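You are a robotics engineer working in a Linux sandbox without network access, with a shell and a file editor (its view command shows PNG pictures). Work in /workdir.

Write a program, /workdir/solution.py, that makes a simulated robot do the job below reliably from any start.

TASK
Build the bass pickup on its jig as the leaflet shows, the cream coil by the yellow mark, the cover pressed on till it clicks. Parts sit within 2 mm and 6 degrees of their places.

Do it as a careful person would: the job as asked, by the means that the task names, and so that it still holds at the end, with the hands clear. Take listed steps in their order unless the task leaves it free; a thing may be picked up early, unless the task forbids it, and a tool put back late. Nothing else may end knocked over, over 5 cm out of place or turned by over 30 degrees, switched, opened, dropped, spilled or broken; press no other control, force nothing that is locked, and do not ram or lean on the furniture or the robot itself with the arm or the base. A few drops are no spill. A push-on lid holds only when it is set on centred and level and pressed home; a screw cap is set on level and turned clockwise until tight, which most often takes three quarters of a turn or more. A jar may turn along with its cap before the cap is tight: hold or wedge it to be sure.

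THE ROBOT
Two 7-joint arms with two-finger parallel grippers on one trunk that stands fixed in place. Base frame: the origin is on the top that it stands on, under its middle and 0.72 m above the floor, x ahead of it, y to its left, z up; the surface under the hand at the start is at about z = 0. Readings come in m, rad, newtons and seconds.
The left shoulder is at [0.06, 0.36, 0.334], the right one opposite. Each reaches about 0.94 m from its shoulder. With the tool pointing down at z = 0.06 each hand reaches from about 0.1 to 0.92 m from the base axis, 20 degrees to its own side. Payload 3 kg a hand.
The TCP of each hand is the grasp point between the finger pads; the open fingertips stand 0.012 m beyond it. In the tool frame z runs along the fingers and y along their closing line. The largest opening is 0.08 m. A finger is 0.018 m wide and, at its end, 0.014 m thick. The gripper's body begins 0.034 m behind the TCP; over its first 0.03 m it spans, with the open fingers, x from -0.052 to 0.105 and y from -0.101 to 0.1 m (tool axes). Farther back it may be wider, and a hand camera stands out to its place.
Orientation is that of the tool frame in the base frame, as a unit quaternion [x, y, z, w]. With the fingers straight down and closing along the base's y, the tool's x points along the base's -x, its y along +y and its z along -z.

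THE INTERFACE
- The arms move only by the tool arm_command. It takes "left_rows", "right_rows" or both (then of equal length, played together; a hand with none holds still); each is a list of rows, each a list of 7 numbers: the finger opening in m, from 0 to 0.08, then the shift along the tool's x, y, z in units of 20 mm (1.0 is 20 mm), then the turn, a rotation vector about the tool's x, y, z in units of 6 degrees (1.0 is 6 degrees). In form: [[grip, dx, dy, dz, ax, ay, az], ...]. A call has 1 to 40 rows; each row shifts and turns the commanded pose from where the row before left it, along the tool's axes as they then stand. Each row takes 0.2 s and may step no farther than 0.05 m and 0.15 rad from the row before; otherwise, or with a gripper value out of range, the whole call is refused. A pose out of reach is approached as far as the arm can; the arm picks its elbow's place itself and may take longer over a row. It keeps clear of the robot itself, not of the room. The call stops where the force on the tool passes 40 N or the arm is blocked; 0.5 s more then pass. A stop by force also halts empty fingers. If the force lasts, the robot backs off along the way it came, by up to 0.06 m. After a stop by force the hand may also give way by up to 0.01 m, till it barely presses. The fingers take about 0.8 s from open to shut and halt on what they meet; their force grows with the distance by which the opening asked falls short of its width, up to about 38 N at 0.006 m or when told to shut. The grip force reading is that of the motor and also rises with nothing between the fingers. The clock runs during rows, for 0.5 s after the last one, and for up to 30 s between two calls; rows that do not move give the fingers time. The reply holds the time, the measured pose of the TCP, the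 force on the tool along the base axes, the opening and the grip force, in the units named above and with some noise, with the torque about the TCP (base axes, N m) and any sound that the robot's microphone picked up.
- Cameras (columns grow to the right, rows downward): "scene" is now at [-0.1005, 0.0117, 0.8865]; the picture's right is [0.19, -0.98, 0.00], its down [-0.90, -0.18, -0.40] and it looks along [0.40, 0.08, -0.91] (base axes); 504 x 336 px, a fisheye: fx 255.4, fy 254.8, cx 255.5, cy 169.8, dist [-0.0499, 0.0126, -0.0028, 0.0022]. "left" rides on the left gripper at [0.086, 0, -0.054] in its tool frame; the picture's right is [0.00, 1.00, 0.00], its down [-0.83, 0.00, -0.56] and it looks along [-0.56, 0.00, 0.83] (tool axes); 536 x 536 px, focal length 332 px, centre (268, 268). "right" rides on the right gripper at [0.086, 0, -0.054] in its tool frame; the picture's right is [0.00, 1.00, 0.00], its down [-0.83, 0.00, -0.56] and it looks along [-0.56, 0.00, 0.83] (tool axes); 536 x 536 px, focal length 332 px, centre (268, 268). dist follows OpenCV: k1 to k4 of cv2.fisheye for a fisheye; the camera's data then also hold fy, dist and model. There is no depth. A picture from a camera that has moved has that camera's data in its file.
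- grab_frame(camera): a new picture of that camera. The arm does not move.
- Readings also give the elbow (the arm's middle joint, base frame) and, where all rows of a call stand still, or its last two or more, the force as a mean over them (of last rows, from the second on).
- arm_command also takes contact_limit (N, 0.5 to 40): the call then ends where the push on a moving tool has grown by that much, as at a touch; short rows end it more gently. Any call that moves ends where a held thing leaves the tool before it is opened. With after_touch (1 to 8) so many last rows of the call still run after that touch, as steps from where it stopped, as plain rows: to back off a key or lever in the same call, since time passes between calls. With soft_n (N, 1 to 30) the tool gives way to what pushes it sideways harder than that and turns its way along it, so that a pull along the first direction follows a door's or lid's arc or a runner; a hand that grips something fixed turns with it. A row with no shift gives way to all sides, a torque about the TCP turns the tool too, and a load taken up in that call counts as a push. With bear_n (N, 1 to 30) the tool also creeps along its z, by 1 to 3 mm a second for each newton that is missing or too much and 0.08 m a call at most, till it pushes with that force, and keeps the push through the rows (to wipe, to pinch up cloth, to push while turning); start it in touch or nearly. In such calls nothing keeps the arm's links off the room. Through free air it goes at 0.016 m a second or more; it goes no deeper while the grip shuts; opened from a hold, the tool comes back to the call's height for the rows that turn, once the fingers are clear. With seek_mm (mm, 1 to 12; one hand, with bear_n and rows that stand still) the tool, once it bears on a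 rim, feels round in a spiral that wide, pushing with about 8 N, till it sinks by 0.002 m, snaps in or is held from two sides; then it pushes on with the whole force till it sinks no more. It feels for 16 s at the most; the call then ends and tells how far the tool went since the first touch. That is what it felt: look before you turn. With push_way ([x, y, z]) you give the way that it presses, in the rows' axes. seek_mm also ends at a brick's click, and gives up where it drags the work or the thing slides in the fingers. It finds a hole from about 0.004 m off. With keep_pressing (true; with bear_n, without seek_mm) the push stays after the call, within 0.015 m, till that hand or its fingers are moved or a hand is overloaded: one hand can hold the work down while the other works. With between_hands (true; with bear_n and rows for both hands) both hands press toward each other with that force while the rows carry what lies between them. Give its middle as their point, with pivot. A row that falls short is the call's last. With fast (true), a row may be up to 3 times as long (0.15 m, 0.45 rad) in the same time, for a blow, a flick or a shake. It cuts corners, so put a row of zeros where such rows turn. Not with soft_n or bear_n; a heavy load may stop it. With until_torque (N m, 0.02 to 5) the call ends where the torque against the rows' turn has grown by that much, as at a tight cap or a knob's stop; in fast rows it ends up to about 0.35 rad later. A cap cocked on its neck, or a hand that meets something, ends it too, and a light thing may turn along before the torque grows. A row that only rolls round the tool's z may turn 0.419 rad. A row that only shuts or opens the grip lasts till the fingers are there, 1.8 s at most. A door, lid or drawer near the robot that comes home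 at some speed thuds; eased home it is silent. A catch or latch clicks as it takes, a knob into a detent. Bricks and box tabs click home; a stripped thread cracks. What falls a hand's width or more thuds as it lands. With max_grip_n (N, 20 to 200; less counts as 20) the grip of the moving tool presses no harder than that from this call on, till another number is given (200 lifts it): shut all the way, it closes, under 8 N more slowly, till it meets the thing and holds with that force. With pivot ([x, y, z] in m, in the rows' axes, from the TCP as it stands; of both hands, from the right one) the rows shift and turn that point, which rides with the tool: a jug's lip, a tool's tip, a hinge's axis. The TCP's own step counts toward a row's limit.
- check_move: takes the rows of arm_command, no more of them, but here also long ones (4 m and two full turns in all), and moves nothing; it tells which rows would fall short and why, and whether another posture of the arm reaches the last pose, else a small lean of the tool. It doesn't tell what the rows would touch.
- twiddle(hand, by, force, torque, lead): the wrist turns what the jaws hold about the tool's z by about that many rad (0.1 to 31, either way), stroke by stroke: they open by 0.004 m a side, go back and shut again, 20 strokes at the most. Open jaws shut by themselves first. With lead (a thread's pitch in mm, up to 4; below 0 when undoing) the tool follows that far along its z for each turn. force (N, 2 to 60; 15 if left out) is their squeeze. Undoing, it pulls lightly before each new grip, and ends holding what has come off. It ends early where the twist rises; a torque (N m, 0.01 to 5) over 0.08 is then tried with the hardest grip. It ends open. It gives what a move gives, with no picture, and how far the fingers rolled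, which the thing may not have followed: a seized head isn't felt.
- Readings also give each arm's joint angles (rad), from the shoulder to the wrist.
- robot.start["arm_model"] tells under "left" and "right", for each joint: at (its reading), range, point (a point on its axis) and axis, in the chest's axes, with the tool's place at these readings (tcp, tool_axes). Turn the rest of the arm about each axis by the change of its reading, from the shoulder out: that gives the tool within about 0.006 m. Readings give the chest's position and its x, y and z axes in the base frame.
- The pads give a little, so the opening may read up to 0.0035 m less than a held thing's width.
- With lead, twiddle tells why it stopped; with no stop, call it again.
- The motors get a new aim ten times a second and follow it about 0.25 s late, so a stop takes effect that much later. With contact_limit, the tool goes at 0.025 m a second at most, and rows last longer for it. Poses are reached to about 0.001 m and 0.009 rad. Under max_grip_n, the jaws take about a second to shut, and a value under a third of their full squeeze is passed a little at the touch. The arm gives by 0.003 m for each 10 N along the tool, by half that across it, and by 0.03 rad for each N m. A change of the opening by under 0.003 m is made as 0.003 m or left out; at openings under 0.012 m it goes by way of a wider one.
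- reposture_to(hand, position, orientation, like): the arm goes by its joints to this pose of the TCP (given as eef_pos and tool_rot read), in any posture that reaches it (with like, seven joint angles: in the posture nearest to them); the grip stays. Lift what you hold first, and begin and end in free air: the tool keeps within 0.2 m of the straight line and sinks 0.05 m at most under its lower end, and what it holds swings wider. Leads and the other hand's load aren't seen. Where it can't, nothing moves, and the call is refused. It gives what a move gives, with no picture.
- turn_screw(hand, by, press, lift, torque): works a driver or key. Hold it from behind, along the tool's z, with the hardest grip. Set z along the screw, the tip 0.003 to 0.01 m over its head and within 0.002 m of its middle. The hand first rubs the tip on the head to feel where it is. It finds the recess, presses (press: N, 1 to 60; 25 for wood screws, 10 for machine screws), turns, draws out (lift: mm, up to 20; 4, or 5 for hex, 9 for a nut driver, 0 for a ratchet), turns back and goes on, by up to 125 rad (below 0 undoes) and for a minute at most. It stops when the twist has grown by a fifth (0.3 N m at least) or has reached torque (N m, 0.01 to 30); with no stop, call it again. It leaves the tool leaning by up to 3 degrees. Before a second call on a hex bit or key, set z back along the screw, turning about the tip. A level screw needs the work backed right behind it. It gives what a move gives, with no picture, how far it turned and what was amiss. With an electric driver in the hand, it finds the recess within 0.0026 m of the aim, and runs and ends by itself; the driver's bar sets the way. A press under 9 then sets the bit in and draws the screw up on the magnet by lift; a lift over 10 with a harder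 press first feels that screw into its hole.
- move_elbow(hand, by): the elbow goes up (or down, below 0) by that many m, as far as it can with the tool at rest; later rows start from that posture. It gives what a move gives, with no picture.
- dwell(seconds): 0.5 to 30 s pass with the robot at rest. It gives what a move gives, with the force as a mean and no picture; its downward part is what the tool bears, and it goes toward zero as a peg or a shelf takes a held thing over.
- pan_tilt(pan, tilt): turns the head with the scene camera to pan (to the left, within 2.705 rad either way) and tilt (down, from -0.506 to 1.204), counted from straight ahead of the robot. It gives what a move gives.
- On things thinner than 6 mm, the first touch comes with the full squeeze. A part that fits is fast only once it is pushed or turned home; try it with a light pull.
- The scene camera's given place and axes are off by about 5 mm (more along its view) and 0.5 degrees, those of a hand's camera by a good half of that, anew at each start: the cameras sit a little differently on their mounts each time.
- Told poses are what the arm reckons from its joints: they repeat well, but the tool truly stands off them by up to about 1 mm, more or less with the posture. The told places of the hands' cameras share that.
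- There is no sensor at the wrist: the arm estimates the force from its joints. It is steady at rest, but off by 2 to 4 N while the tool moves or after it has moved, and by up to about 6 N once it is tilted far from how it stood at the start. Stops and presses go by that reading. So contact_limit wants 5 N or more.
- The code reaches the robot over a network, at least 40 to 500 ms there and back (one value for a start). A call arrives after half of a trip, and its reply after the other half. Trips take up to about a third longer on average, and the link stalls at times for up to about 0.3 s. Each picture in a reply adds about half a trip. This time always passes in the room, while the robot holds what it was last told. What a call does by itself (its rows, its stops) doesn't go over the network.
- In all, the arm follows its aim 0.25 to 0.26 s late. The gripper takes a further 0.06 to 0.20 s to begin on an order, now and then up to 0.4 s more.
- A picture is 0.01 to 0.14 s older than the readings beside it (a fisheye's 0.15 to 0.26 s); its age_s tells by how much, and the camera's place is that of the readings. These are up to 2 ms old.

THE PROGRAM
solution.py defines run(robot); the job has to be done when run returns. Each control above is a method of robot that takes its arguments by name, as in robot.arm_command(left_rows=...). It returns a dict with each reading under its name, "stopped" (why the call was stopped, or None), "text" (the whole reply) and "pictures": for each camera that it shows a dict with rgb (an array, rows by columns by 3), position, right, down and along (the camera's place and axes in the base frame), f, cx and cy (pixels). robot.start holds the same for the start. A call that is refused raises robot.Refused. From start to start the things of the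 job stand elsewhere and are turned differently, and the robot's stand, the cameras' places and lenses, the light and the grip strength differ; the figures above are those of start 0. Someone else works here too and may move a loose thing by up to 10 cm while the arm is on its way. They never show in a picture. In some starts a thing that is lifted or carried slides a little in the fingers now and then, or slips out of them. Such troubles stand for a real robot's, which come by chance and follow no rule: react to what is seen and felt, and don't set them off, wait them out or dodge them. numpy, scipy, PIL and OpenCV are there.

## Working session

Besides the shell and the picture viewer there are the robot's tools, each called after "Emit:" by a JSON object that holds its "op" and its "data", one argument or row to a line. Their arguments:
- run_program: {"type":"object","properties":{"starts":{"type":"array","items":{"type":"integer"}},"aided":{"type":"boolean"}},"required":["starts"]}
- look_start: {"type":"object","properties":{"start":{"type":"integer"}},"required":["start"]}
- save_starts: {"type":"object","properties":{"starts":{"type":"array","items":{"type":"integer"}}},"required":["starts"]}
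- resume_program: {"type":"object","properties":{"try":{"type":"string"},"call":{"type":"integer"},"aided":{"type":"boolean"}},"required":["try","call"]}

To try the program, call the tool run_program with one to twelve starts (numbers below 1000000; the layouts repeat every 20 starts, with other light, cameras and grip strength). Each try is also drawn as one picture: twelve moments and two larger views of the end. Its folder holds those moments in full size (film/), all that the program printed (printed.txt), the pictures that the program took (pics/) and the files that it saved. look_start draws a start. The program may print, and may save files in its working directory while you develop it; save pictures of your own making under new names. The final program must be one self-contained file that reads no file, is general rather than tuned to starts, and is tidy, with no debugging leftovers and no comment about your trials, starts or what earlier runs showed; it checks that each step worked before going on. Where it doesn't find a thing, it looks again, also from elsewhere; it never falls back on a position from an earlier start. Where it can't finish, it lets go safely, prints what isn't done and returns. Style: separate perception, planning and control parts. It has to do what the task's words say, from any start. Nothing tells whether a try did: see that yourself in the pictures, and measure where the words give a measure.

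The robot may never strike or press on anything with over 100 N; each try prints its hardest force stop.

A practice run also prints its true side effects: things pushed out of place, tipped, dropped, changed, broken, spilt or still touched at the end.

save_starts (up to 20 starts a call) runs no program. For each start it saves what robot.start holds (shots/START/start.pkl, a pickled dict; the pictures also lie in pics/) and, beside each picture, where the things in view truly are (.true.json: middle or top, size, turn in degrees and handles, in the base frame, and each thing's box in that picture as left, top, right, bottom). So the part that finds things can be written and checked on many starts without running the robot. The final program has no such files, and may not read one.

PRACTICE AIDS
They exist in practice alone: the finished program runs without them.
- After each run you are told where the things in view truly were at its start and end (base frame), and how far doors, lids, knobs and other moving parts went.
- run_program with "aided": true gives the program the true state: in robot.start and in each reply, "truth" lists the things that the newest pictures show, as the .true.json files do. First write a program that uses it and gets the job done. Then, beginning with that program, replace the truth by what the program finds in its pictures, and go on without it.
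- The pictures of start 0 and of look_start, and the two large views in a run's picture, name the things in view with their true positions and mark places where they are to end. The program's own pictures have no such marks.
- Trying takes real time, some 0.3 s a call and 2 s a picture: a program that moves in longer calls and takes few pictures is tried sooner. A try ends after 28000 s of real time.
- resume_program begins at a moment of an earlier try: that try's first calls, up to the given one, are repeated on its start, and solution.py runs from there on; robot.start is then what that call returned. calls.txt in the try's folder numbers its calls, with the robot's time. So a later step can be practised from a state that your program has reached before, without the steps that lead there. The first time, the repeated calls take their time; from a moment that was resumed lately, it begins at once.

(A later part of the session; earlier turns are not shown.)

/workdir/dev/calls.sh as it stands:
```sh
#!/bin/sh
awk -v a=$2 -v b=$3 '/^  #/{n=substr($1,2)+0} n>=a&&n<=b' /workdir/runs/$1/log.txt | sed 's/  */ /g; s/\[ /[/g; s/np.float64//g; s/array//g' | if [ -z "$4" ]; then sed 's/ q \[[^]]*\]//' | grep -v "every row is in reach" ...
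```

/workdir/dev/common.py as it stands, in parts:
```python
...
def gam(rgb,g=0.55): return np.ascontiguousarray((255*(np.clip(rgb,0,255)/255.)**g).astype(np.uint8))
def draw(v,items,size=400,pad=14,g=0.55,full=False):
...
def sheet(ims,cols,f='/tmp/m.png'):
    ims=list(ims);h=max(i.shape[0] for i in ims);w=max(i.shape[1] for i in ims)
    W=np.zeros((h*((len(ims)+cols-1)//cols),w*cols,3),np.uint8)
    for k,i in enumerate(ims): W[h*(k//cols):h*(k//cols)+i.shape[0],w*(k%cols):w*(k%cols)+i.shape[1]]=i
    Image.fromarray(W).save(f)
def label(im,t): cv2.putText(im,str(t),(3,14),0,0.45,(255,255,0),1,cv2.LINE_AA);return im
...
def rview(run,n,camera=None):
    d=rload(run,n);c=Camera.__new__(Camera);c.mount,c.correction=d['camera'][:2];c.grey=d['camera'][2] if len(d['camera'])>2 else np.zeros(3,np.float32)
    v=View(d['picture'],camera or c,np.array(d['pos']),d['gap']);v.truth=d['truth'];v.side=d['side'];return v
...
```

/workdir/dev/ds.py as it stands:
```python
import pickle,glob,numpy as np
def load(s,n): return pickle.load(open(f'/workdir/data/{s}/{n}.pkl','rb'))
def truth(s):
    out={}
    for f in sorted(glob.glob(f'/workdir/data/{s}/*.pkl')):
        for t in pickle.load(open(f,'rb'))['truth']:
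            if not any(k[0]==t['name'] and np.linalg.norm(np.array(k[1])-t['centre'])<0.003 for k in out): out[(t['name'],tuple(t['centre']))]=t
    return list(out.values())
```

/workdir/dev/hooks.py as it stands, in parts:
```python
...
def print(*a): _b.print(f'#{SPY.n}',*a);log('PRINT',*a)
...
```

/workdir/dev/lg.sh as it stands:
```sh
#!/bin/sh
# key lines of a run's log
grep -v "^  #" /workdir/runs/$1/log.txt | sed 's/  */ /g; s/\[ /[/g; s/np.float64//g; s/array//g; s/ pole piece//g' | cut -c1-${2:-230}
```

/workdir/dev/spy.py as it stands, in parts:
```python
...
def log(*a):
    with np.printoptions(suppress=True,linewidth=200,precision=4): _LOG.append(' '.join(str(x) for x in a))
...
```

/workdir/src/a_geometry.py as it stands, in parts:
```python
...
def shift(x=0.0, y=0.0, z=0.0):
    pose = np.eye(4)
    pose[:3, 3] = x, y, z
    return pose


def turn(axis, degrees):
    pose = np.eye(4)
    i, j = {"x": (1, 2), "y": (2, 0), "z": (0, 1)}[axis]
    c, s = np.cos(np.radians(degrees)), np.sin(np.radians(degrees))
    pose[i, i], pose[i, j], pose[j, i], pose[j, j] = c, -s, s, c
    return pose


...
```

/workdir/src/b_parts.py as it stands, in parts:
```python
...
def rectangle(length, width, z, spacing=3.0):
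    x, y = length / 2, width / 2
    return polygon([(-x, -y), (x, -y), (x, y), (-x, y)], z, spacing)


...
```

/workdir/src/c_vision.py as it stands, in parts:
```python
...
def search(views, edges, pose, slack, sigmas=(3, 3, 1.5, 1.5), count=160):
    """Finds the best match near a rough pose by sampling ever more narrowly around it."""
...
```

Emit:
{"op": "run_program", "data": {
  "starts": [0,1,2,3],
  "aided": true
}}

```text
start 0: the program ran to its end; ended at 1369 s after 734 calls; force stops 0; side effects: none; picture: runs/014_start0/film.png
truly, at the start (base frame, m): pickup base plate middle [0.268, 0.339, 0.02], turned -87.0 degrees; ferrite bar middle [0.273, 0.224, 0.019], turned -87.0 degrees; cream coil middle [0.364, 0.311, 0.015], turned -9.0 degrees; red coil middle [0.394, 0.197, 0.015], turned -106.0 degrees; gold pole piece middle [0.353, -0.108, 0.011], turned -53.0 degrees; pickup cover middle [0.306, -0.258, 0.019], turned 121.0 degrees; boom microphone middle [0.48, -0.12, 0.287], turned 90.0 degrees; pedal leaflet middle [0.604, 0.03, 0.133], turned -90.0 degrees; pickup jig middle [0.29, 0.07, 0.027], turned -90.0 degrees; coil board middle [0.31, 0.286, 0.008], turned -87.0 degrees; pole board middle [0.27, -0.165, 0.008], turned -90.0 degrees; pickup leaflet middle [0.604, 0.455, 0.133], turned -90.0 degrees
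truly, at the end (base frame, m): pickup base plate middle [0.29, 0.071, 0.024], turned -90.0 degrees; ferrite bar middle [0.29, 0.07, 0.025], turned -91.0 degrees; cream coil middle [0.364, 0.311, 0.015], turned -9.0 degrees; silver pole piece middle [0.331, -0.069, 0.019], turned -80.0 degrees; silver pole piece middle [0.38, 0.001, 0.011], turned 139.0 degrees; silver pole piece middle [0.424, -0.073, 0.005], turned -128.0 degrees; red coil middle [0.394, 0.197, 0.015], turned -106.0 degrees; gold pole piece middle [0.216, -0.052, 0.019], turned -177.0 degrees; gold pole piece middle [0.353, -0.108, 0.011], turned -53.0 degrees; gold pole piece middle [0.293, -0.139, 0.019], turned -90.0 degrees; gold pole piece middle [0.201, -0.141, 0.011], turned 122.0 degrees; pickup cover middle [0.161, 0.029, 0.011], turned -180.0 degrees; pole board middle [0.27, -0.165, 0.008], turned -90.0 degrees; pedal leaflet middle [0.604, 0.03, 0.133], turned -90.0 degrees; pickup jig middle [0.29, 0.07, 0.027], turned -90.0 degrees
#103 Setback: the base plate slipped out of the fingers.
#103 The base plate is not on its seat.
#197 The ferrite bar is not on its seat.
#241 Setback: the ferrite bar has something in the fingers' way.
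#267 Setback: the ferrite bar has something in the fingers' way.
#293 Setback: the ferrite bar has something in the fingers' way.
#321 Setback: the ferrite bar has something in the fingers' way.
#706 Setback: the silver pole piece slipped out of the fingers.
#706 The ferrite bar is not on its seat.
#733 Setback: the left arm found no way.
#733 Setback: the left arm found no way.
#733 Setback: the left arm found no way.
#733 Setback: the left arm found no way.
#733 Stopped: the ferrite bar could not be fitted.
#734 Not done: ferrite bar, cream coil, red coil, silver pole piece, silver pole piece, silver pole piece, silver pole piece, gold pole piece, gold pole piece, gold pole piece, gold pole piece, cover.

start 1: the program ran to its end; ended at 976 s after 457 calls; force stops 0; side effects: none; picture: runs/014_start1/film.png
truly, at the start (base frame, m): pickup base plate middle [0.265, 0.275, 0.02], turned -90.0 degrees; ferrite bar middle [0.265, 0.16, 0.019], turned -90.0 degrees; cream coil middle [0.398, 0.288, 0.013], turned 123.0 degrees; silver pole piece middle [0.342, -0.29, 0.011], turned 2.0 degrees; red coil middle [0.328, 0.243, 0.015], turned 97.0 degrees; gold pole piece middle [0.308, -0.296, 0.019], turned -67.0 degrees; pickup cover middle [0.27, -0.347, 0.019], turned 0.0 degrees; boom microphone middle [0.48, -0.22, 0.287], turned 90.0 degrees; pedal leaflet middle [0.604, -0.07, 0.133], turned -90.0 degrees; pickup jig middle [0.29, -0.03, 0.027], turned -90.0 degrees; pole board middle [0.27, -0.265, 0.008], turned -90.0 degrees; coil board middle [0.305, 0.22, 0.008], turned -90.0 degrees
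truly, at the end (base frame, m): pickup base plate middle [0.286, -0.031, 0.057], turned -92.0 degrees; ferrite bar middle [0.287, -0.031, 0.058], turned -92.0 degrees; cream coil middle [0.398, 0.288, 0.013], turned 123.0 degrees; silver pole piece middle [0.348, -0.214, 0.005], turned -91.0 degrees; silver pole piece middle [0.342, -0.29, 0.011], turned 2.0 degrees; silver pole piece middle [0.248, -0.239, 0.019], turned -90.0 degrees; silver pole piece middle [0.21, -0.285, 0.019], turned 75.0 degrees; red coil middle [0.346, 0.179, 0.015], turned 95.0 degrees; gold pole piece middle [0.247, -0.171, 0.019], turned -10.0 degrees; gold pole piece middle [0.209, -0.248, 0.019], turned 95.0 degrees; gold pole piece middle [0.308, -0.296, 0.019], turned -67.0 degrees; pickup cover middle [0.27, -0.347, 0.019], turned 0.0 degrees; coil board middle [0.305, 0.22, 0.008], turned -90.0 degrees; pickup leaflet middle [0.604, 0.355, 0.133], turned -90.0 degrees; pickup jig middle [0.29, -0.03, 0.027], turned -90.0 degrees
#179 The ferrite bar is not on its seat.
#456 Stopped: no ferrite bar is to be seen anywhere.
#457 Not done: ferrite bar, cream coil, red coil, silver pole piece, silver pole piece, silver pole piece, silver pole piece, gold pole piece, gold pole piece, gold pole piece, gold pole piece, cover.

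start 2: the program ran to its end; ended at 766 s after 525 calls; force stops 0; side effects: none; picture: runs/014_start2/film.png
truly, at the start (base frame, m): pickup base plate middle [0.276, 0.375, 0.02], turned -91.0 degrees; ferrite bar middle [0.273, 0.26, 0.019], turned -91.0 degrees; cream coil middle [0.371, 0.303, 0.015], turned -10.0 degrees; red coil middle [0.373, 0.201, 0.015], turned -29.0 degrees; pickup cover middle [0.287, -0.254, 0.019], turned -175.0 degrees; boom microphone middle [0.48, -0.12, 0.287], turned 90.0 degrees; pedal leaflet middle [0.604, 0.03, 0.133], turned -90.0 degrees; pickup jig middle [0.29, 0.07, 0.027], turned -90.0 degrees; coil board middle [0.314, 0.319, 0.008], turned -91.0 degrees; pole board middle [0.276, -0.159, 0.008], turned -90.0 degrees; pickup leaflet middle [0.604, 0.455, 0.133], turned -90.0 degrees
truly, at the end (base frame, m): cream coil middle [0.278, 0.07, 0.035], turned -90.0 degrees; silver pole piece middle [0.278, 0.099, 0.033], turned -152.0 degrees; silver pole piece middle [0.278, 0.079, 0.033], turned -148.0 degrees; silver pole piece middle [0.278, 0.061, 0.033], turned 148.0 degrees; silver pole piece middle [0.278, 0.041, 0.033], turned -27.0 degrees; red coil middle [0.303, 0.069, 0.035], turned -90.0 degrees; gold pole piece middle [0.303, 0.041, 0.033], turned 57.0 degrees; gold pole piece middle [0.302, 0.06, 0.033], turned -117.0 degrees; gold pole piece middle [0.303, 0.098, 0.033], turned 26.0 degrees; gold pole piece middle [0.303, 0.079, 0.033], turned -90.0 degrees; pickup cover middle [0.29, 0.07, 0.032], turned -90.0 degrees; pickup jig middle [0.29, 0.07, 0.027], turned -90.0 degrees; pole board middle [0.276, -0.159, 0.008], turned -90.0 degrees; coil board middle [0.314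, 0.319, 0.008], turned -91.0 degrees; boom microphone middle [0.48, -0.12, 0.287], turned 90.0 degrees; pedal leaflet middle [0.604, 0.03, 0.133], turned -90.0 degrees
#525 The pickup is built.

start 3: the program ran to its end; ended at 730 s after 552 calls; force stops 0; side effects: none; picture: runs/014_start3/film.png
truly, at the start (base frame, m): pickup base plate middle [0.265, 0.275, 0.02], turned -90.0 degrees; ferrite bar middle [0.265, 0.16, 0.019], turned -90.0 degrees; cream coil middle [0.397, 0.218, 0.013], turned -22.0 degrees; silver pole piece middle [0.328, -0.282, 0.019], turned -92.0 degrees; red coil middle [0.377, 0.118, 0.015], turned -9.0 degrees; gold pole piece middle [0.299, -0.27, 0.019], turned -89.0 degrees; pickup cover middle [0.278, -0.345, 0.019], turned 1.0 degrees; boom microphone middle [0.48, -0.22, 0.287], turned 90.0 degrees; pedal leaflet middle [0.604, -0.07, 0.133], turned -90.0 degrees; pickup jig middle [0.29, -0.03, 0.027], turned -90.0 degrees; pole board middle [0.276, -0.263, 0.008], turned -89.0 degrees; coil board middle [0.305, 0.22, 0.008], turned -90.0 degrees; pickup leaflet middle [0.604, 0.355, 0.133], turned -90.0 degrees
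truly, at the end (base frame, m): cream coil middle [0.278, -0.031, 0.035], turned -90.0 degrees; silver pole piece middle [0.278, -0.021, 0.033], turned 42.0 degrees; silver pole piece middle [0.278, -0.04, 0.033], turned -106.0 degrees; silver pole piece middle [0.278, -0.059, 0.033], turned 69.0 degrees; silver pole piece middle [0.278, -0.002, 0.033], turned -87.0 degrees; red coil middle [0.302, -0.03, 0.035], turned -90.0 degrees; gold pole piece middle [0.302, -0.002, 0.033], turned -159.0 degrees; gold pole piece middle [0.302, -0.04, 0.033], turned 27.0 degrees; gold pole piece middle [0.302, -0.059, 0.033], turned -88.0 degrees; gold pole piece middle [0.302, -0.021, 0.033], turned -89.0 degrees; pickup cover middle [0.29, -0.03, 0.032], turned 90.0 degrees; pickup jig middle [0.29, -0.03, 0.027], turned -90.0 degrees; pole board middle [0.276, -0.263, 0.008], turned -89.0 degrees; coil board middle [0.305, 0.22, 0.008], turned -90.0 degrees; boom microphone middle [0.48, -0.22, 0.287], turned 90.0 degrees; pedal leaflet middle [0.604, -0.07, 0.133], turned -90.0 degrees
#188 Setback: the red coil slipped out of the fingers.
#188 The red coil is not on its seat.
#364 Setback: the silver pole piece slipped out of the fingers.
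#364 The silver pole piece is not on its seat.
#552 The pickup is built.
```

```bash
cd /workdir && dev/calls.sh 014_start1 155 180; dev/calls.sh 014_start0 98 104;  dev/calls.sh 014_start0 160 198 | grep -v PIC
```

```text
 #156 PIC right
 #158 arm_c r t=284.4 [290.7 14.4 90.9] F [-0.6, -1.3, 1.5] gap 11.6 28.0 e [0.0, 0.3, 0.0, -0.1, -0.1, 0.1]
 #160 PIC right
 #162 arm_c r t=289.3 [290.8 -9.8 101.3] F [0.22, -0.8, -0.63] gap 11.6 27.6 e [0.3, 0.2, 0.3, 0.3, 0.2, -0.6]
 #164 PIC right
JIG right jig [2.901e+02 -2.990e+01 -2.000e-01] s0.63 err [0.1 0.1 -0.7] yaw -0.4 tilt 0.0/0 [0.9 -2.9 -6.2 -0.21 -0.09 0.01]
 #166 arm_c r t=293.8 [290. -30.4 75.1] F [0.1, -0.4, 1.2] gap 11.6 28.1 e [0.0, -0.4, -0.3, -0.3, -0.1, 0.1]
 #167 arm_c r t=295.0 [290. -30.6 75.2] F [0.16, -0.36, 1.25] gap 11.6 28.1 e [0.0, -0.6, -0.2, -0.3, -0.1, 0.1]
 #168 arm_c r t=300.3 [289.5 -29.4 34.1] F [0.0, -1.3, 5.5] gap 11.6 28.8 {'contact_limit': 8.0} e [-0.5, 0.6, -0.3, -0.1, 0.0, 0.1]
 #169 arm_c r t=302.4 [289.9 -29.3 34.3] F [2.07, -0.5, 2.25] gap 14.2 0.1 e [-0.1, 0.7, -0.1, -0.1, -0.1, 0.1]
 #170 arm_c r t=305.5 [290.4 -30. 43.2] F [2.6, -0.3, -1.3] gap 13.9 0.1 e [0.4, 0.0, -1.2, -0.0, -0.2, 0.1]
 #171 arm_c r t=307.1 [288.8 -30.7 93.8] F [0.3, -1.1, 0.4] gap 14.5 0.0 e [-1.2, -0.7, -1.2, -0.3, -0.1, 0.1]
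 #173 arm_c r t=309.4 [289.9 -9.7 99.8] F [0.04, -1.08, 0.54] gap 79.9 0.1 e [-0.4, 0.2, -1.2, -0.1, -0.1, 0.2]
 #175 PIC right
 #177 arm_c r t=315.3 [308.5 -20.3 100.7] F [0.23, -0.76, 0.05] gap 79.9 0.1 e [1.0, -0.3, -0.3, -0.2, -0.1, 0.0]
 #179 PIC right
JIGCHECK True 0.45 [0.22 0.1 0.04] err [0.2 0.1 -0.7] yaw -0.4 tilt 0.0/0
SEAT ferrite bar None [0.13 0.36 0.39] err [3.2 1.1 -33.2] yaw 1.6 tilt 0.0/0
PRINT The ferrite bar is not on its seat.
SURVEY (([0.2901, -0.0299]), ([0.12 , 0.1275]))
 #98 arm_c r t=164.0 [268.4 328.8 57.8] F [-1.3, 0.6, -0.3] gap 62.0 0.1 {'contact_limit': 8.0} e [0.0, 0.1, -0.6, 0.1, 0.1, -0.2]
 #100 PIC right
SECOND True 0.62 [0.06 -0.18 0.06 -0. -0. -0.08] err [0.1 -1.2 -0.1] yaw -0.4 tilt 0.0/0
 #101 arm_c r t=168.5 [268.2 328.8 28.7] F [-1.5, 0.2, -0.6] gap 62.0 0.1 {'contact_limit': 8.0} e [-0.4, -0.0, 0.3, 0.1, 0.2, 0.2]
 #102 arm_c r t=170.2 [268.3 328.8 28.8] F [-1.28, 0.2, -0.64] gap 46.9 38.5 e [-0.3, -0.0, 0.4, 0.1, 0.1, 0.2]
 #103 arm_c r t=171.8 [268. 328.6 93.6] F [-2.1, 0.3, 0.5] gap 0.0 0.0 stopped in row 4 (right hand): the held thing left the tool; the commanded pose is now the 
PRINT Setback: the base plate slipped out of the fingers.
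PRINT The base plate is not on its seat.
SURVEY (([0.2676, 0.3376]), ([0.12 , 0.1275]))
INHAND 0.9 0.82 [0.16 -0.19 0.11 0.03 -0.21 0.17] slid [1.7 -0.07 -1.14 -0.02 -1.03 0. ] err [0.1 -0.1 -0.3] yaw 0.3 tilt 0.1/0
JIGCHECK True 0.71 [-0.16 0.09 -0.02] err [0.1 -0.2 -0.2] yaw -0.1 tilt 0.0/0
 #161 arm_c r t=263.9 [289.9 70.2 75. ] F [-1.4, 0.3, -1.8] gap 11.2 38.4 e [-0.0, -0.0, -0.3, -0.0, -0.1, 0.2]
 #162 arm_c r t=269.1 [290.7 70.8 36.9] F [-0.8, 0.2, -0.2] gap 11.2 37.6 {'contact_limit': 8.0} stopped in row 21 (right hand): the force on the tool changed by as much as was asked; the e [0.0, 0.0, 0.0, 0.0, 0.0, 0.0]
 #163 arm_c r t=270.6 [290. 70.5 95.1] F [-0.2, -0.1, -1.3] gap 11.2 37.9 e [-0.7, -0.3, 0.1, 0.0, 0.0, 0.0]
 #165 arm_c r t=272.3 [289.7 70. 75.3] F [-1.1, 0.5, -0.4] gap 11.2 38.6 e [-0.2, -0.2, -0.0, -0.2, 0.1, -0.4]
INHAND 0.91 0.91 [-0.05 -0.02 0.04 0.02 -0. 0.09] slid [0.07 -0.06 -0.06 -0.04 -0.06 -0.04] err [-0.1 -0.5 0.2] yaw 0.3 tilt 0.2/0
JIGCHECK True 0.7 [-0.14 0.19 0.1 ] err [0.2 -0.1 -0.2] yaw -0.0 tilt 0.0/0
 #168 arm_c r t=275.0 [289.9 69.7 75.2] F [-0.7, 0.1, -0.6] gap 11.2 38.0 e [-0.1, -0.6, -0.1, 0.3, -0.1, 0.4]
 #169 arm_c r t=280.0 [290.3 70.2 35.3] F [-0.3, -0.5, -0.6] gap 11.2 38.2 {'contact_limit': 8.0} e [0.3, -0.1, 0.7, 0.4, -0.0, 0.2]
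 #170 arm_c r t=281.4 [290.3 70.2 35.5] F [-0.26, -0.62, -0.37] gap 14.2 0.0 e [0.3, -0.1, 0.9, 0.4, -0.0, 0.2]
 #171 arm_c r t=284.1 [290.5 70.1 45.6] F [-1.6, 0.0, -1.8] gap 14.2 0.0 e [0.5, -0.2, 1.0, 0.4, -0.0, 0.2]
 #172 arm_c r t=285.5 [289.4 70. 95.9] F [-0.7, 0.4, -0.6] gap 14.2 0.0 e [-0.6, -0.3, 0.9, 0.4, -0.0, 0.2]
 #174 arm_c r t=287.1 [289.7 90.1 102.3] F [0.25, 0.59, -0.36] gap 79.5 0.0 e [-0.5, 0.2, 1.3, 0.3, 0.3, -0.0]
 #178 arm_c r t=291.9 [308.3 78.9 100.9] F [-0.19, 0.06, 0.75] gap 79.5 0.0 e [0.8, -1.0, -0.1, -0.1, -0.1, 0.2]
JIGCHECK True 0.72 [0.04 0.1 -0.02] err [0.2 -0.1 -0.2] yaw -0.0 tilt 0.0/0
SEAT ferrite bar ((0.59), ([0.98, 0.02, -0.54, 2.53, 2.59, -0.52])) [-0.36 0.56 0.51] err [0.2 -0.1 0.3] yaw 1.0 tilt 0.0/0
 #181 arm_c r t=295.8 [308.3 78.9 100.8] F [-0.14, -0.09, 0.8] gap 0.0 27.9 e [0.1, 0.0, -0.1, 0.0, 0.0, 0.0]
 #183 arm_c r t=298.9 [289. 70.1 60.5] F [-1.1, 0.5, 0.0] gap 0.0 28.1 e [-1.2, 0.2, 0.2, -0.2, 0.1, 0.3]
 #184 arm_c r t=301.6 [290.1 70.6 40.4] F [-0.3, -0.4, -0.3] gap 0.0 28.1 {'contact_limit': 8.0} e [-0.1, 0.7, 0.1, -0.1, 0.1, 0.3]
 #185 arm_c r t=303.0 [289.9 69.5 95.1] F [-0.1, 0.0, -0.7] gap 0.0 27.8 e [-0.3, -0.4, 0.1, -0.2, 0.1, 0.3]
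 #187 arm_c r t=304.6 [290.1 90.9 100.8] F [-1.78, -0.39, -0.89] gap 79.9 0.1 e [-0.1, 1.0, -0.2, -0.2, 0.1, 0.1]
 #191 arm_c r t=309.4 [307.2 79.9 101.2] F [-0.82, 0.94, -0.35] gap 79.9 0.1 e [-0.4, 0.0, 0.2, -0.2, -0.3, -0.2]
JIGCHECK True 0.75 [0.22 0.04 -0.02] err [0.2 -0.2 -0.2] yaw -0.1 tilt 0.0/0
SEAT ferrite bar ((0.59), ([0.79, -0.03, -1.05, 1.73, 2.77, -0.48])) [-0.34 0.57 0.5 ] err [0.2 -0.2 0.3] yaw 0.9 tilt 0.0/0
 #194 arm_c r t=313.3 [307.2 79.8 101. ] F [-0.93, 0.97, -0.35] gap 0.0 29.2 e [0.1, 0.0, -0.1, 0.0, 0.0, 0.0]
 #196 arm_c r t=316.4 [289.8 69.2 59.5] F [-0.3, 0.5, -0.5] gap 0.0 29.1 e [-0.4, -0.6, -0.8, -0.1, 0.1, -0.0]
 #197 arm_c r t=319.4 [290.3 69.8 40.4] F [-0.5, -0.8, 0.2] gap 0.0 28.8 {'contact_limit': 8.0} e [0.1, -0.0, 0.1, -0.1, 0.1, 0.0]
PRINT The ferrite bar is not on its seat.
SURVEY (([0.2902, 0.0699]), ([0.12 , 0.1275]))
 #198 arm_c r t=320.8 [290.1 69. 94.1] F [0.0, -0.3, -1.9] gap 79.9 0.0 e [-0.1, -0.8, -0.9, -0.0, -0.2, 0.1]
```

```bash
cd /workdir && grep -B1 -E "^(INHAND|SECOND|JIGCHECK)" runs/014_start2/log.txt | grep PIC | head -12 | tr '\n' ' '; grep -n -A32 HANDOVER runs/014_start2/log.txt | sed 's/  */ /g; s/\[ /[/g' | grep -v "every row" | cut -c1-220
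```

```text
  #99 PIC right   #102 PIC right   #109 PIC right   #122 PIC right   #126 PIC right   #129 PIC right   #136 PIC right   #164 PIC right   #168 PIC right   #171 PIC right   #178 PIC right   #185 PIC right 442:HANDOVER
444- #419 arm_c l t=612.5 [300.5 0.3 125.3] F [-0.08, -2.09, 0.68] gap 7.9 38.4 q [0.74, 0.07, 0.24, 2.62, -0.04, 0.44, -0.56] e [0.5, 0.3, 0.3, -0.1, -0.1, 0.0]
445- #420 arm_c l t=614.6 [300.1 0.1 125.5] F [0.2, -1.1, -1.0] gap 7.9 37.9 q [0.47, 0.07, 0.47, 2.66, 2.1, 0.47, -2.65] e [0.1, 0.1, 0.5, -0.3, 0.2, 0.0]
446- #421 repos r t=617.8 [384.3 -359.5 119.9] F [3.0, -4.0, -1.1] gap 79.4 0.0 q [0.01, -0.17, -0.01, 2.96, -0.01, 0.35, 0.01] e [-0.7, 0.5, -0.1, 0.0, 0.0, 0.0]
447- #422 repos r t=620.0 [289.7 -124.9 119.6] F [2.3, -2.7, -1.5] gap 79.4 0.1 q [0.77, -0.16, 0.03, 2.95, 0.01, 0.35, -0.08] e [-0.3, 0.1, -0.4, 0.0, -0.1, 0.2]
448- #423 arm_c r t=622.4 [299.7 -50.3 174. ] F [-1.2, -2.5, 0.7] gap 24.2 0.0 q [2.1, -0.77, -1.45, 3.02, 0.37, -0.26, -1.45] e [-0.4, 0.2, -0.5, 0.1, 0.0, -0.1]
449- #425 PIC right
450- #426 arm_c r t=624.9 [300.1 -34.2 153.1] F [-0.2, -1.2, -0.6] gap 24.2 0.0 q [2.3, -0.81, -1.62, 2.97, 0.35, -0.36, -1.47] e [-0.0, -0.0, 0.1, 0.1, -0.0, 0.0]
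451- #428 PIC right
452- #429 arm_c l t=627.5 [300.4 -0.2 125.4] F [-1.21, -1.57, -0.76] gap 7.9 37.7 q [0.47, 0.07, 0.47, 2.66, 2.09, 0.47, -2.65] e [0.4, -0.2, 0.4, -0.1, 0.2, -0.0]
453- #430 arm_c r t=630.0 [300.4 -24.4 139.5] F [0.2, -2.1, 0.0] gap 24.2 0.0 {'contact_limit': 8.0} q [2.4, -0.83, -1.71, 2.94, 0.34, -0.4, -1.47] e [0.4, -0.7, 0.4, -0.3, 0.2, 0.3]
454- #431 arm_c r t=631.8 [300.2 -24.4 139.5] F [-0.48, -2.41, -0.02] gap 8.2 37.9 q [2.4, -0.83, -1.71, 2.94, 0.34, -0.4, -1.47] e [0.2, -0.7, 0.4, -0.3, 0.2, 0.3]
455- #432 arm_c l t=633.3 [300.6 -0.1 125.4] F [-0.52, -1.24, -0.19] gap 19.9 0.1 q [0.47, 0.07, 0.46, 2.66, 2.09, 0.47, -2.65] e [0.6, -0.1, 0.4, -0.1, 0.2, -0.1]
456- #433 arm_c l t=634.6 [300.4 28.6 152.7] F [-0.5, -1.2, -1.1] gap 19.9 0.0 q [0.45, -0.09, 0.45, 2.76, 1.96, 0.52, -2.49] e [0.4, 0.3, -0.6, -0.1, 0.2, -0.1]
457- #434 arm_c l t=637.1 [290.5 125.4 119.9] F [0.1, -0.4, 0.0] gap 19.9 0.1 q [0.05, -0.22, 0.87, 2.93, 0.46, 0.39, -0.39] e [0.5, 0.4, -0.1, 0.1, -0.2, -0.1]
459- #436 arm_c l t=638.7 [290.5 125.4 119.8] F [0.1, -0.56, -0.32] gap 19.9 0.0 q [0.05, -0.22, 0.87, 2.93, 0.46, 0.39, -0.39] e [0.5, 0.4, -0.2, 0.1, -0.2, -0.1]
460- #437 repos l t=641.0 [385.5 360.4 119.8] F [0.5, 0.2, 0.3] gap 19.9 0.2 q [-0.0, -0.17, 0.0, 2.96, 0.01, 0.35, -0.01] e [0.5, 0.4, -0.2, 0.2, -0.1, -0.0]
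461- #438 repos l t=644.2 [354. 784.8 226.2] F [1.6, -1.1, 1.0] gap 19.9 0.1 q [0.44, -0.18, -1.44, 2.49, 0.05, 0.41, -0.04] e [0.2, -0.2, -0.4, 0.2, 0.4, 0.2]
462- #439 arm_c r t=646.2 [300.5 -24. 139.1] F [2.4, -3.0, 0.3] gap 8.4 38.6 q [1.82, -0.02, -0.88, 2.68, -0.04, 0.48, -0.59] e [0.5, -0.3, -0.0, -0.2, 0.5, 0.3]
464- #441 arm_c r t=647.9 [302.8 39.1 90.6] F [1.8, -2.6, -0.7] gap 8.4 37.8 q [1.67, 0.29, -0.56, 2.53, 0.71, 0.32, -1.11] e [0.6, -0.2, 0.2, 0.0, 0.3, 0.0]
465- #443 PIC right
466-INHAND 0.5 0.5 [0. -0. 0.52 -0. -0. -0. ] slid [-0.01 -0. 0.5 0. -0. -0. ] err [-0.3 0.4 -0.1] yaw 0.0 tilt 0.5/180
467-JIGCHECK False 0.73 [-1.77 -0.72 0.01] err [0.1 -0.8 -0.4] yaw 0.1 tilt 0.0/0
469- #445 arm_c r t=652.3 [313.2 89.3 97. ] F [2.52, -4.72, -0.4] gap 8.4 37.9 q [1.83, 0.5, -0.77, 2.22, 0.58, 0.78, -0.07] e [-0.7, 0.0, -0.4, 0.0, -0.0, -0.3]
470- #447 PIC right
472- #449 arm_c r t=656.7 [290.9 112.9 91.5] F [4.9, -3.1, 0.7] gap 8.4 38.1 q [1.81, 0.58, -0.68, 2.07, 0.29, 0.93, -0.61] e [0.9, -0.4, 0.6, -0.2, 0.1, 0.3]
473- #451 PIC right
```

```bash
cd /workdir && cat > dev/t27.py <<'EOF'
from common import *
ims=[]
for run,ns in (('014_start2',(118,122,109)),('012_start0',(114,118))):
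  for n in ns:
    v=rview(run,n)
    t=[t for t in v.truth if 'plate' in t['name']][0]
    p=shift(*t['centre'])@shift(z=-.004)@turn('z',t['yaw'])
    e=np.array(rectangle(80,30,2,20),float)
    ims.append(label(draw(v,[(e,p)],530,pad=5,g=0.6),n))
v=rview('014_start2',428)
ims.append(cv2.resize(gam(v.rgb[230:,115:421],0.7),(530,530),interpolation=cv2.INTER_CUBIC))
sheet(ims,3)
EOF
cd dev && python t27.py
```

```text
(no output)
```

View /tmp/m.png

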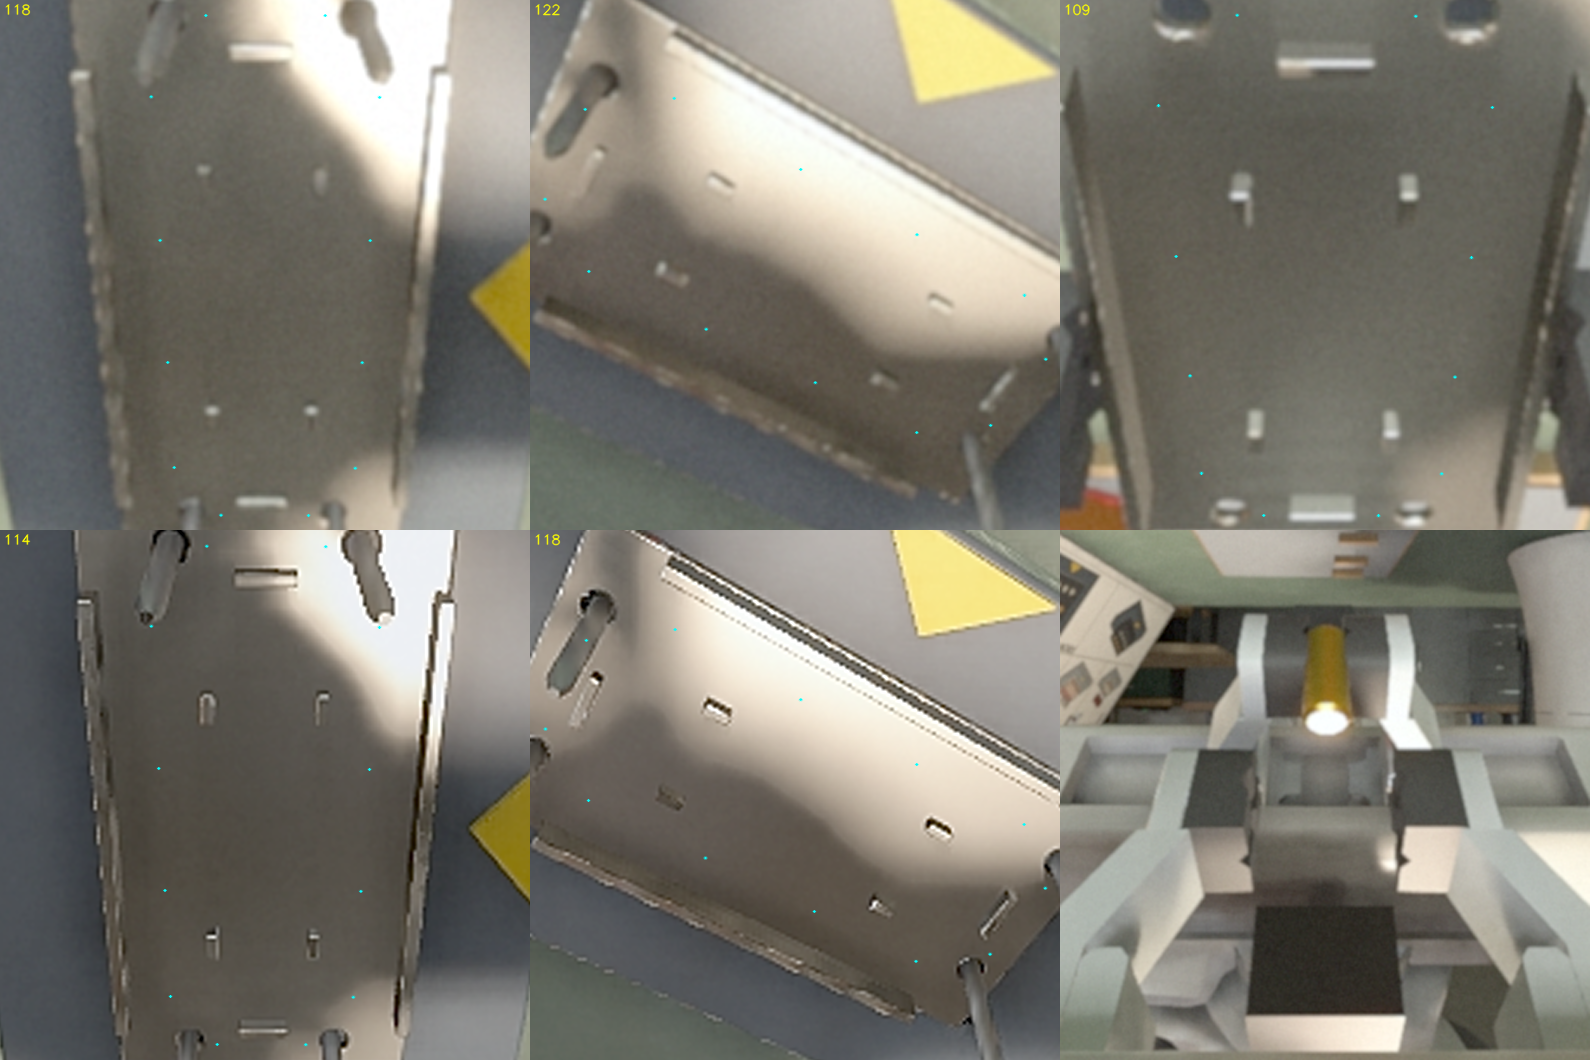

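```bash
cd /workdir && for r in 014_start3 014_start0; do grep -B4 "slipped out" runs/$r/log.txt | sed 's/  */ /g; s/\[ /[/g; s/ q \[[^]]*\]//' | cut -c1-200; done; cat > dev/estat.py <<'EOF'
import re,sys,glob,numpy as np
G={}
for f in glob.glob('/workdir/runs/'+sys.argv[1]+'/log.txt'):
    tag=None;k=0
    for l in open(f):
        if not l.startswith('  #'):
            t=l.split()[0] if l.split() else ''
            k=k+1 if t==tag=='SECOND' else 0;tag=t
        elif 'contact_limit' in l and 'stopped' not in l:
            m=re.search(r' e (\[.*\])',l)
            if m: G.setdefault((tag,k),[]).append(eval(m[1]))
for k,v in G.items(): v=np.array(v);print(k,len(v),'mean',v.mean(0).round(2),'sd',v.std(0).round(2),'max',np.abs(v).max(0))
EOF
python dev/estat.py '014*'; dev/lg.sh 014_start3 | grep -E "^(INHAND|SEAT|=====|JIGCHECK False|PRINT)" | cut -c1-170
```

```text
 #185 arm_c r t=257.8 [378.3 117.4 24.3] F [-1.12, 0.61, -0.43] gap 22.7 35.9 e [0.2, -0.4, -0.2, -0.0, 0.0, 0.0]
 #186 arm_c r t=259.3 [378.1 116.9 95. ] F [-0.2, 1.3, -1.5] gap 22.7 36.0 e [0.0, -0.9, 0.0, -0.0, 0.0, 0.0]
 #187 check every row is in reach
 #188 arm_c r t=260.6 [356.6 74.8 94.2] F [-0.9, 1.9, 0.1] gap 0.0 28.1 stopped in row 4 (right hand): the held thing left the tool; the commanded pose is now the 
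PRINT Setback: the red coil slipped out of the fingers.
--
SECOND True 0.52 [-0.36 0.04 -0.13 0. -0. 0. ] err [-0.3 -0.3 -0.1] yaw 0.0 tilt 0.0/0
 #362 arm_c l t=487.2 [223.8 -293.2 31.9] F [0.2, 0.4, 0.5] gap 18.7 0.1 {'contact_limit': 8.0} e [0.1, 0.1, -0.5, -0.2, -0.1, 0.2]
 #363 arm_c l t=488.8 [223.7 -293.3 32. ] F [0.29, 0.22, 0.32] gap 8.4 35.8 e [0.0, -0.0, -0.4, 0.1, -0.1, -0.0]
 #364 arm_c l t=490.1 [224.5 -293.5 95.1] F [-0.8, 0.1, -1.4] gap 0.0 27.8 stopped in row 4 (left hand): the held thing left the tool; the commanded pose is now the 
PRINT Setback: the silver pole piece slipped out of the fingers.
SECOND True 0.62 [0.06 -0.18 0.06 -0. -0. -0.08] err [0.1 -1.2 -0.1] yaw -0.4 tilt 0.0/0
 #101 arm_c r t=168.5 [268.2 328.8 28.7] F [-1.5, 0.2, -0.6] gap 62.0 0.1 {'contact_limit': 8.0} e [-0.4, -0.0, 0.3, 0.1, 0.2, 0.2]
 #102 arm_c r t=170.2 [268.3 328.8 28.8] F [-1.28, 0.2, -0.64] gap 46.9 38.5 e [-0.3, -0.0, 0.4, 0.1, 0.1, 0.2]
 #103 arm_c r t=171.8 [268. 328.6 93.6] F [-2.1, 0.3, 0.5] gap 0.0 0.0 stopped in row 4 (right hand): the held thing left the tool; the commanded pose is now the 
PRINT Setback: the base plate slipped out of the fingers.
--
 #704 arm_c l t=1301.7 [179.9 -200.4 95. ] F [-1.9, -0.3, -2.7] gap 7.9 38.4 e [-1.0, 0.1, 0.0, -0.0, -0.3, 0.2]
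LAYDOWN
 #705 check every row is in reach
 #706 arm_c l t=1304.6 [400.5 -90.9 72.9] F [-1.6, 0.8, 0.2] gap 0.0 30.1 stopped in row 9 (left hand): the held thing left the tool; the commanded pose is now the heard: thud
PRINT Setback: the silver pole piece slipped out of the fingers.
('SECOND', 0) 41 mean [ 0.02 -0.06 -0.08 -0.03  0.01  0.  ] sd [0.42 0.4  0.46 0.16 0.17 0.16] max [1.1 0.9 1.1 0.3 0.4 0.3]
('SECOND', 1) 37 mean [ 0.09  0.02  0.01  0.04 -0.03 -0.  ] sd [0.43 0.43 0.47 0.15 0.19 0.15] max [0.9 1.  0.9 0.3 0.4 0.3]
('JIGCHECK', 0) 21 mean [ 0.14 -0.08  0.14 -0.02  0.02 -0.01] sd [0.39 0.44 0.83 0.22 0.15 0.19] max [1.1 1.1 2.5 0.4 0.3 0.4]
('LAYDOWN', 0) 1 mean [-0.1 -0.7  0.6  0.   0.1 -0.2] sd [0. 0. 0. 0. 0. 0.] max [0.1 0.7 0.6 0.  0.1 0.2]
('JIG', 0) 7 mean [-0.1   0.11  0.21 -0.04 -0.13  0.09] sd [0.36 0.36 0.64 0.21 0.13 0.24] max [0.6 0.7 1.4 0.3 0.3 0.4]
('SEAT', 0) 4 mean [-0.05  0.05  0.65 -0.05 -0.03 -0.03] sd [0.17 0.43 0.57 0.09 0.13 0.22] max [0.3 0.7 1.4 0.1 0.2 0.3]
('HANDOVER', 0) 1 mean [ 0.4 -0.7  0.4 -0.3  0.2  0.3] sd [0. 0. 0. 0. 0. 0.] max [0.4 0.7 0.4 0.3 0.2 0.3]
===== base plate [0. 0. 20.]
INHAND 0.54 0.54 [-0.63 -0.18 -0.52 0.03 -0.13 -0.01] slid [-0.14 -0.1 -1.01 -0.04 -0.47 -0.06] err [1.3 -0.5 -0.6] yaw -0.1 tilt 0.3/0
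SEAT base plate ((0.47), ([-0.09, 0.03, -1.15, 0.5 , 1.01, 0.18])) [-0.22 0.58 0.67] err [0.9 -1.1 0.1] yaw -0.1 tilt 0.0/0
===== ferrite bar [0. 0. 22.]
INHAND 0.86 0.81 [-0.02 -0.18 -0.05 0.02 0.1 0.11] slid [0.97 -0.05 -0.87 -0. -0.45 -0. ] err [0.9 -1. 0.1] yaw 0.0 tilt 0.2/0
SEAT ferrite bar ((0.47), ([-0.16, 0.98, -0.9 , 0.96, 0.74, 0.69])) [-0.28 0.59 0.54] err [-0. -1.2 0.1] yaw -1.0 tilt 0.0/0
===== cream coil [0. -12. 28.]
INHAND 0.48 0.47 [-0.52 -0.22 -0.47 0.05 -0.41 0.01] slid [0.44 -0.18 -0.68 0.1 -0.1 0.06] err [0.5 -1.1 -0. ] yaw 0.1 tilt 0.5/0
SEAT cream coil ((0.71), ([-0.03, 0.5 , -0.85, 1.91, 0.81, -0.12])) [0.96 0.46 0.68] err [1. -1.1 -0.4] yaw -0.0 tilt 0.0/0
===== red coil [0. 12. 28.]
PRINT Setback: the red coil slipped out of the fingers.
PRINT The red coil is not on its seat.
INHAND 0.51 0.55 [-0.66 -0.19 -0.41 0.01 -0.54 -0.08] slid [0.46 -0.24 -1.29 0.02 -1.04 0.06] err [1.4 -1.5 0.4] yaw -0.4 tilt 0.5/0
SEAT red coil ((0.73), ([0.15, -0.53, -1.14, -1.31, 0.96, 0.03])) [-0.33 3.85 1.75] err [1. -0. -0.4] yaw 0.0 tilt 0.0/0
===== silver [-28.5 -12. 33. ]
INHAND 0.49 0.48 [-0. -0.01 0.12 -0. 0. 0. ] slid [-0. 0. 0.09 -0. 0. -0. ] err [-0.1 0.3 -0.1] yaw 0.0 tilt 0.3/0
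SEAT silver ((0.61), ([-0.22, 0.35, -2.56, 0. , -0. , -0. ])) [0.19 0.54 0.64] err [-0.9 0.5 0.5] yaw 0.0 tilt 0.0/0
===== silver [-9.5 -12. 33. ]
INHAND 0.61 0.61 [-0.01 -0. 0.82 -0. 0. -0. ] slid [0.01 -0.01 0.78 0. -0. 0. ] err [-0.5 -0.2 -0.1] yaw 0.0 tilt 0.3/0
JIGCHECK False 0.58 [-1.3 0.26 0.36] err [0. -0. -0.] yaw -0.2 tilt 0.0/0
SEAT silver ((0.48), ([-0.27, 0.14, -0.53, 0. , 0. , -0. ])) [0.5 0.52 0.6 ] err [0.3 0.8 0.5] yaw 0.0 tilt 0.0/0
===== silver [9.5 -12. 33. ]
INHAND 0.59 0.59 [-0. -0. 0.37 -0. -0. -0. ] slid [0. 0. 0.33 -0. -0. 0. ] err [-0.6 0. 0.4] yaw 0.0 tilt 0.1/0
SEAT silver ((0.54), ([0.2 , 0.83, -0.49, -0. , 0. , -0. ])) [0.8 0.4 0.48] err [-0.8 0.8 0.5] yaw 0.0 tilt 0.0/0
===== silver [28.5 -12. 33. ]
PRINT Setback: the silver slipped out of the fingers.
PRINT The silver is not on its seat.
INHAND 0.53 0.53 [0. 0. 1.45 -0. -0. 0. ] slid [0.01 0.02 1.43 -0. 0. 0. ] err [0.5 0.8 0.6] yaw 0.0 tilt 0.2/0
SEAT silver ((0.42), ([0.3 , 0.41, 0.5 , 0. , 0. , 0. ])) [1.04 0.29 0.4 ] err [0.1 0.7 0.5] yaw 0.0 tilt 0.0/0
===== gold [-28.5 12. 33. ]
INHAND 0.52 0.51 [0. -0.01 0.67 0. 0. 0. ] slid [0. -0.01 0.62 0. -0. 0. ] err [-0.1 0.4 0.6] yaw 0.0 tilt 0.3/1
SEAT gold ((0.66), ([-0.68, 0.17, -1.23, -0. , -0. , -0. ])) [-0.18 1.16 2.63] err [0.2 0.5 0.5] yaw 0.0 tilt 0.0/0
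===== gold [-9.5 12. 33. ]
INHAND 0.6 0.6 [-0. -0. 0.38 0. -0. -0. ] slid [-0. 0. 0.36 -0. -0. -0. ] err [-0.4 -0. -0.4] yaw 0.0 tilt 0.1/0
SEAT gold ((0.56), ([-0.44, 0.38, -0.97, 0. , -0. , -0. ])) [0.09 1.21 2.73] err [0.1 -0.6 0.5] yaw 0.0 tilt 0.0/0
===== gold [9.5 12. 33. ]
INHAND 0.56 0.56 [-0. -0. 0.49 -0. 0. 0. ] slid [0. -0. 0.48 -0. -0. -0. ] err [-0.2 -0.2 0.2] yaw 0.0 tilt 0.0/0
SEAT gold ((0.7), ([-0.16, 0.65, -0.56, -0. , -0. , 0. ])) [0.4 1.04 2.42] err [-1. -0.4 0.5] yaw 0.0 tilt 0.0/0
===== gold [28.5 12. 33. ]
INHAND 0.47 0.47 [-0.01 -0.01 0.92 -0. -0. 0. ] slid [0. 0.01 0.89 0. 0. 0. ] err [0.2 0.1 0.2] yaw 0.0 tilt 0.1/1
SEAT gold ((0.72), ([-0.02, 0.38, -0.35, -0. , -0. , -0. ])) [0.62 0.88 2.21] err [-0.1 0.5 0.5] yaw 0.0 tilt 0.0/0
===== cover [0. 0. 21.]
INHAND 0.57 0.57 [0.14 -0.11 -0.02 0.06 -0.45 -0.04] slid [0.13 -0.07 -0.02 -0.01 -0.44 0.02] err [-0.3 0.6 -0.1] yaw -0.5 tilt 0.2/0
JIGCHECK False 0.44 [-1.74 -0.18 -0.05] err [0.1 0.1 -0. ] yaw -0.3 tilt 0.0/0
SEAT cover ((0.58), ([0.47, -0.05, -0.12, 0.54, -0.44, -0.31])) [-0.53 0.43 0.34] err [0.2 0.4 -0. ] yaw -0.0 tilt 0.0/0
PRINT The pickup is built.
```

```bash
cd /workdir && dev/calls.sh 014_start2 494 530 | grep -v PIC | cut -c1-210; grep -h -A6 "^INHAND" runs/014_start[23]/log.txt | grep -E "stopped|seek" | sed 's/  */ /g; s/\[ /[/g; s/ q \[[^]]*\]//' | cut -c1-160; tail -qn1 runs/014*/log.txt
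```

```text
 #497 arm_c l t=726.1 [291. 49.7 101.1] F [0.21, -0.58, 1.04] gap 53.2 38.4 e [0.3, -0.7, 0.1, 0.1, -0.2, 0.6]
JIG left jig [290.6 70.5 0.3] s0.44 err [0.6 0.5 -0.2] yaw 0.4 tilt 0.0/0 [0.01 1.27 -4.25 0.03 -0.03 -0.14]
 #501 arm_c l t=729.3 [290. 70.7 82.8] F [0.6, -0.9, 1.1] gap 53.2 37.7 e [-0.6, 0.2, -0.1, -0.2, -0.0, -0.4]
 #502 arm_c l t=730.3 [289.9 70.8 82.8] F [0.86, -1.34, 1.16] gap 53.2 38.3 e [-0.7, 0.3, -0.1, -0.2, -0.0, -0.4]
 #503 arm_c l t=735.2 [290.1 70.6 41.7] F [1.0, 0.5, 5.5] gap 53.2 38.1 {'contact_limit': 8.0} e [-0.5, 0.1, 0.5, -0.2, -0.2, -0.3]
 #504 arm_c l t=736.7 [290.3 70.4 40.7] F [0.07, -0.26, 2.65] gap 64.2 0.1 e [-0.3, -0.1, -0.5, -0.2, -0.2, -0.3]
 #505 arm_c l t=739.5 [290. 71. 51.3] F [-0.7, -0.8, -0.1] gap 64.2 0.0 e [-0.6, 0.5, 0.1, -0.2, -0.2, -0.3]
 #506 arm_c l t=740.8 [290.3 71.6 94.8] F [-0.1, -1.7, 0.4] gap 64.2 0.0 e [-0.3, 1.1, -0.2, 0.1, 0.1, -0.3]
 #508 arm_c l t=742.3 [290.7 50.8 101.1] F [0.27, 0.35, 0.55] gap 80.0 0.1 e [-0.1, 0.3, 0.1, -0.2, -0.0, -0.5]
 #512 arm_c l t=746.9 [308.3 60.7 100.6] F [-1.25, -2.4, 1.45] gap 80.0 0.1 e [0.3, 0.1, -0.4, -0.1, 0.0, 0.3]
JIGCHECK True 0.49 [0.01 -0.07 -0.05] err [0.6 0.5 -0.2] yaw 0.4 tilt 0.0/0
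SEAT cover ((0.47), ([0.01, 0.16, -0.42, 0.63, -0.66, 0.05])) [-0.58 0.38 0.29] err [0.6 0.5 -0.2] yaw 0.4 tilt 0.0/0
 #516 arm_c l t=751.6 [290.3 71. 69.2] F [0.8, -2.1, 1.2] gap 35.9 0.0 e [-0.3, 0.5, 0.9, 0.2, 0.0, -0.3]
 #517 arm_c l t=754.9 [290.3 70.5 56.7] F [-1.3, -0.1, 4.1] gap 35.8 0.0 {'contact_limit': 8.0} e [-0.3, 0.0, 1.4, 0.1, -0.1, -0.3]
 #518 arm_c l t=756.3 [290.3 70.4 56.7] F [-1.36, 0.75, 6.41] gap 35.8 0.1 e [-0.3, -0.1, 2.4, 0.0, -0.2, -0.3]
 #519 arm_c l t=757.6 [290.4 70.4 56.6] F [-1.92, 1.55, 9.43] gap 35.8 0.0 e [-0.2, -0.1, 3.3, 0.0, -0.2, -0.3]
 #520 arm_c l t=758.9 [290.4 70.3 56.6] F [-2.52, 2.33, 12.44] gap 35.8 0.0 e [-0.2, -0.2, 4.3, 0.0, -0.2, -0.3]
 #521 arm_c l t=760.2 [290.5 70.2 56.5] F [-3.17, 3.06, 15.6] gap 35.8 0.0 e [-0.1, -0.3, 5.2, 0.0, -0.2, -0.3]
 #522 arm_c l t=761.6 [290.5 70.2 56.5] F [-3.79, 3.75, 18.43] gap 35.8 0.1 e [-0.1, -0.3, 6.2, 0.1, -0.1, -0.3]
 #523 arm_c l t=762.9 [290.6 70.1 56.3] F [-4.27, 4.17, 21.32] gap 35.8 0.0 e [0.0, -0.4, 7.0, 0.2, 0.0, -0.3]
 #524 arm_c l t=764.3 [290.5 70.5 55.5] F [-3.92, 5.4, 22.1] gap 35.6 0.1 heard: snap e [-0.1, 0.0, 7.2, 0.0, -0.2, -0.3]
 #525 arm_c l t=766.2 [290. 71.1 150.6] F [-0.1, -1.4, 0.8] gap 35.9 0.1 e [-0.6, 0.6, 0.6, 0.2, 0.0, -0.4]
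PRINT The pickup is built.
cpu 35.543887225 calls 525
 #111 arm_c r t=187.4 [290. 69.8 33.7] F [0.4, -6.5, -0.3] gap 47.0 38.0 {'contact_limit': 8.0} stopped in row 22 (right hand): the force on the tool changed by
 #180 arm_c r t=279.5 [277.9 70.3 67.3] F [2.5, -3.2, 0.3] gap 22.6 38.1 {'contact_limit': 8.0} stopped in row 8 (right hand): the force on the tool changed by 
cpu 224.683309835 calls 734
cpu 135.637381036 calls 457
cpu 35.543887225 calls 525
cpu 51.766928208 calls 552
```

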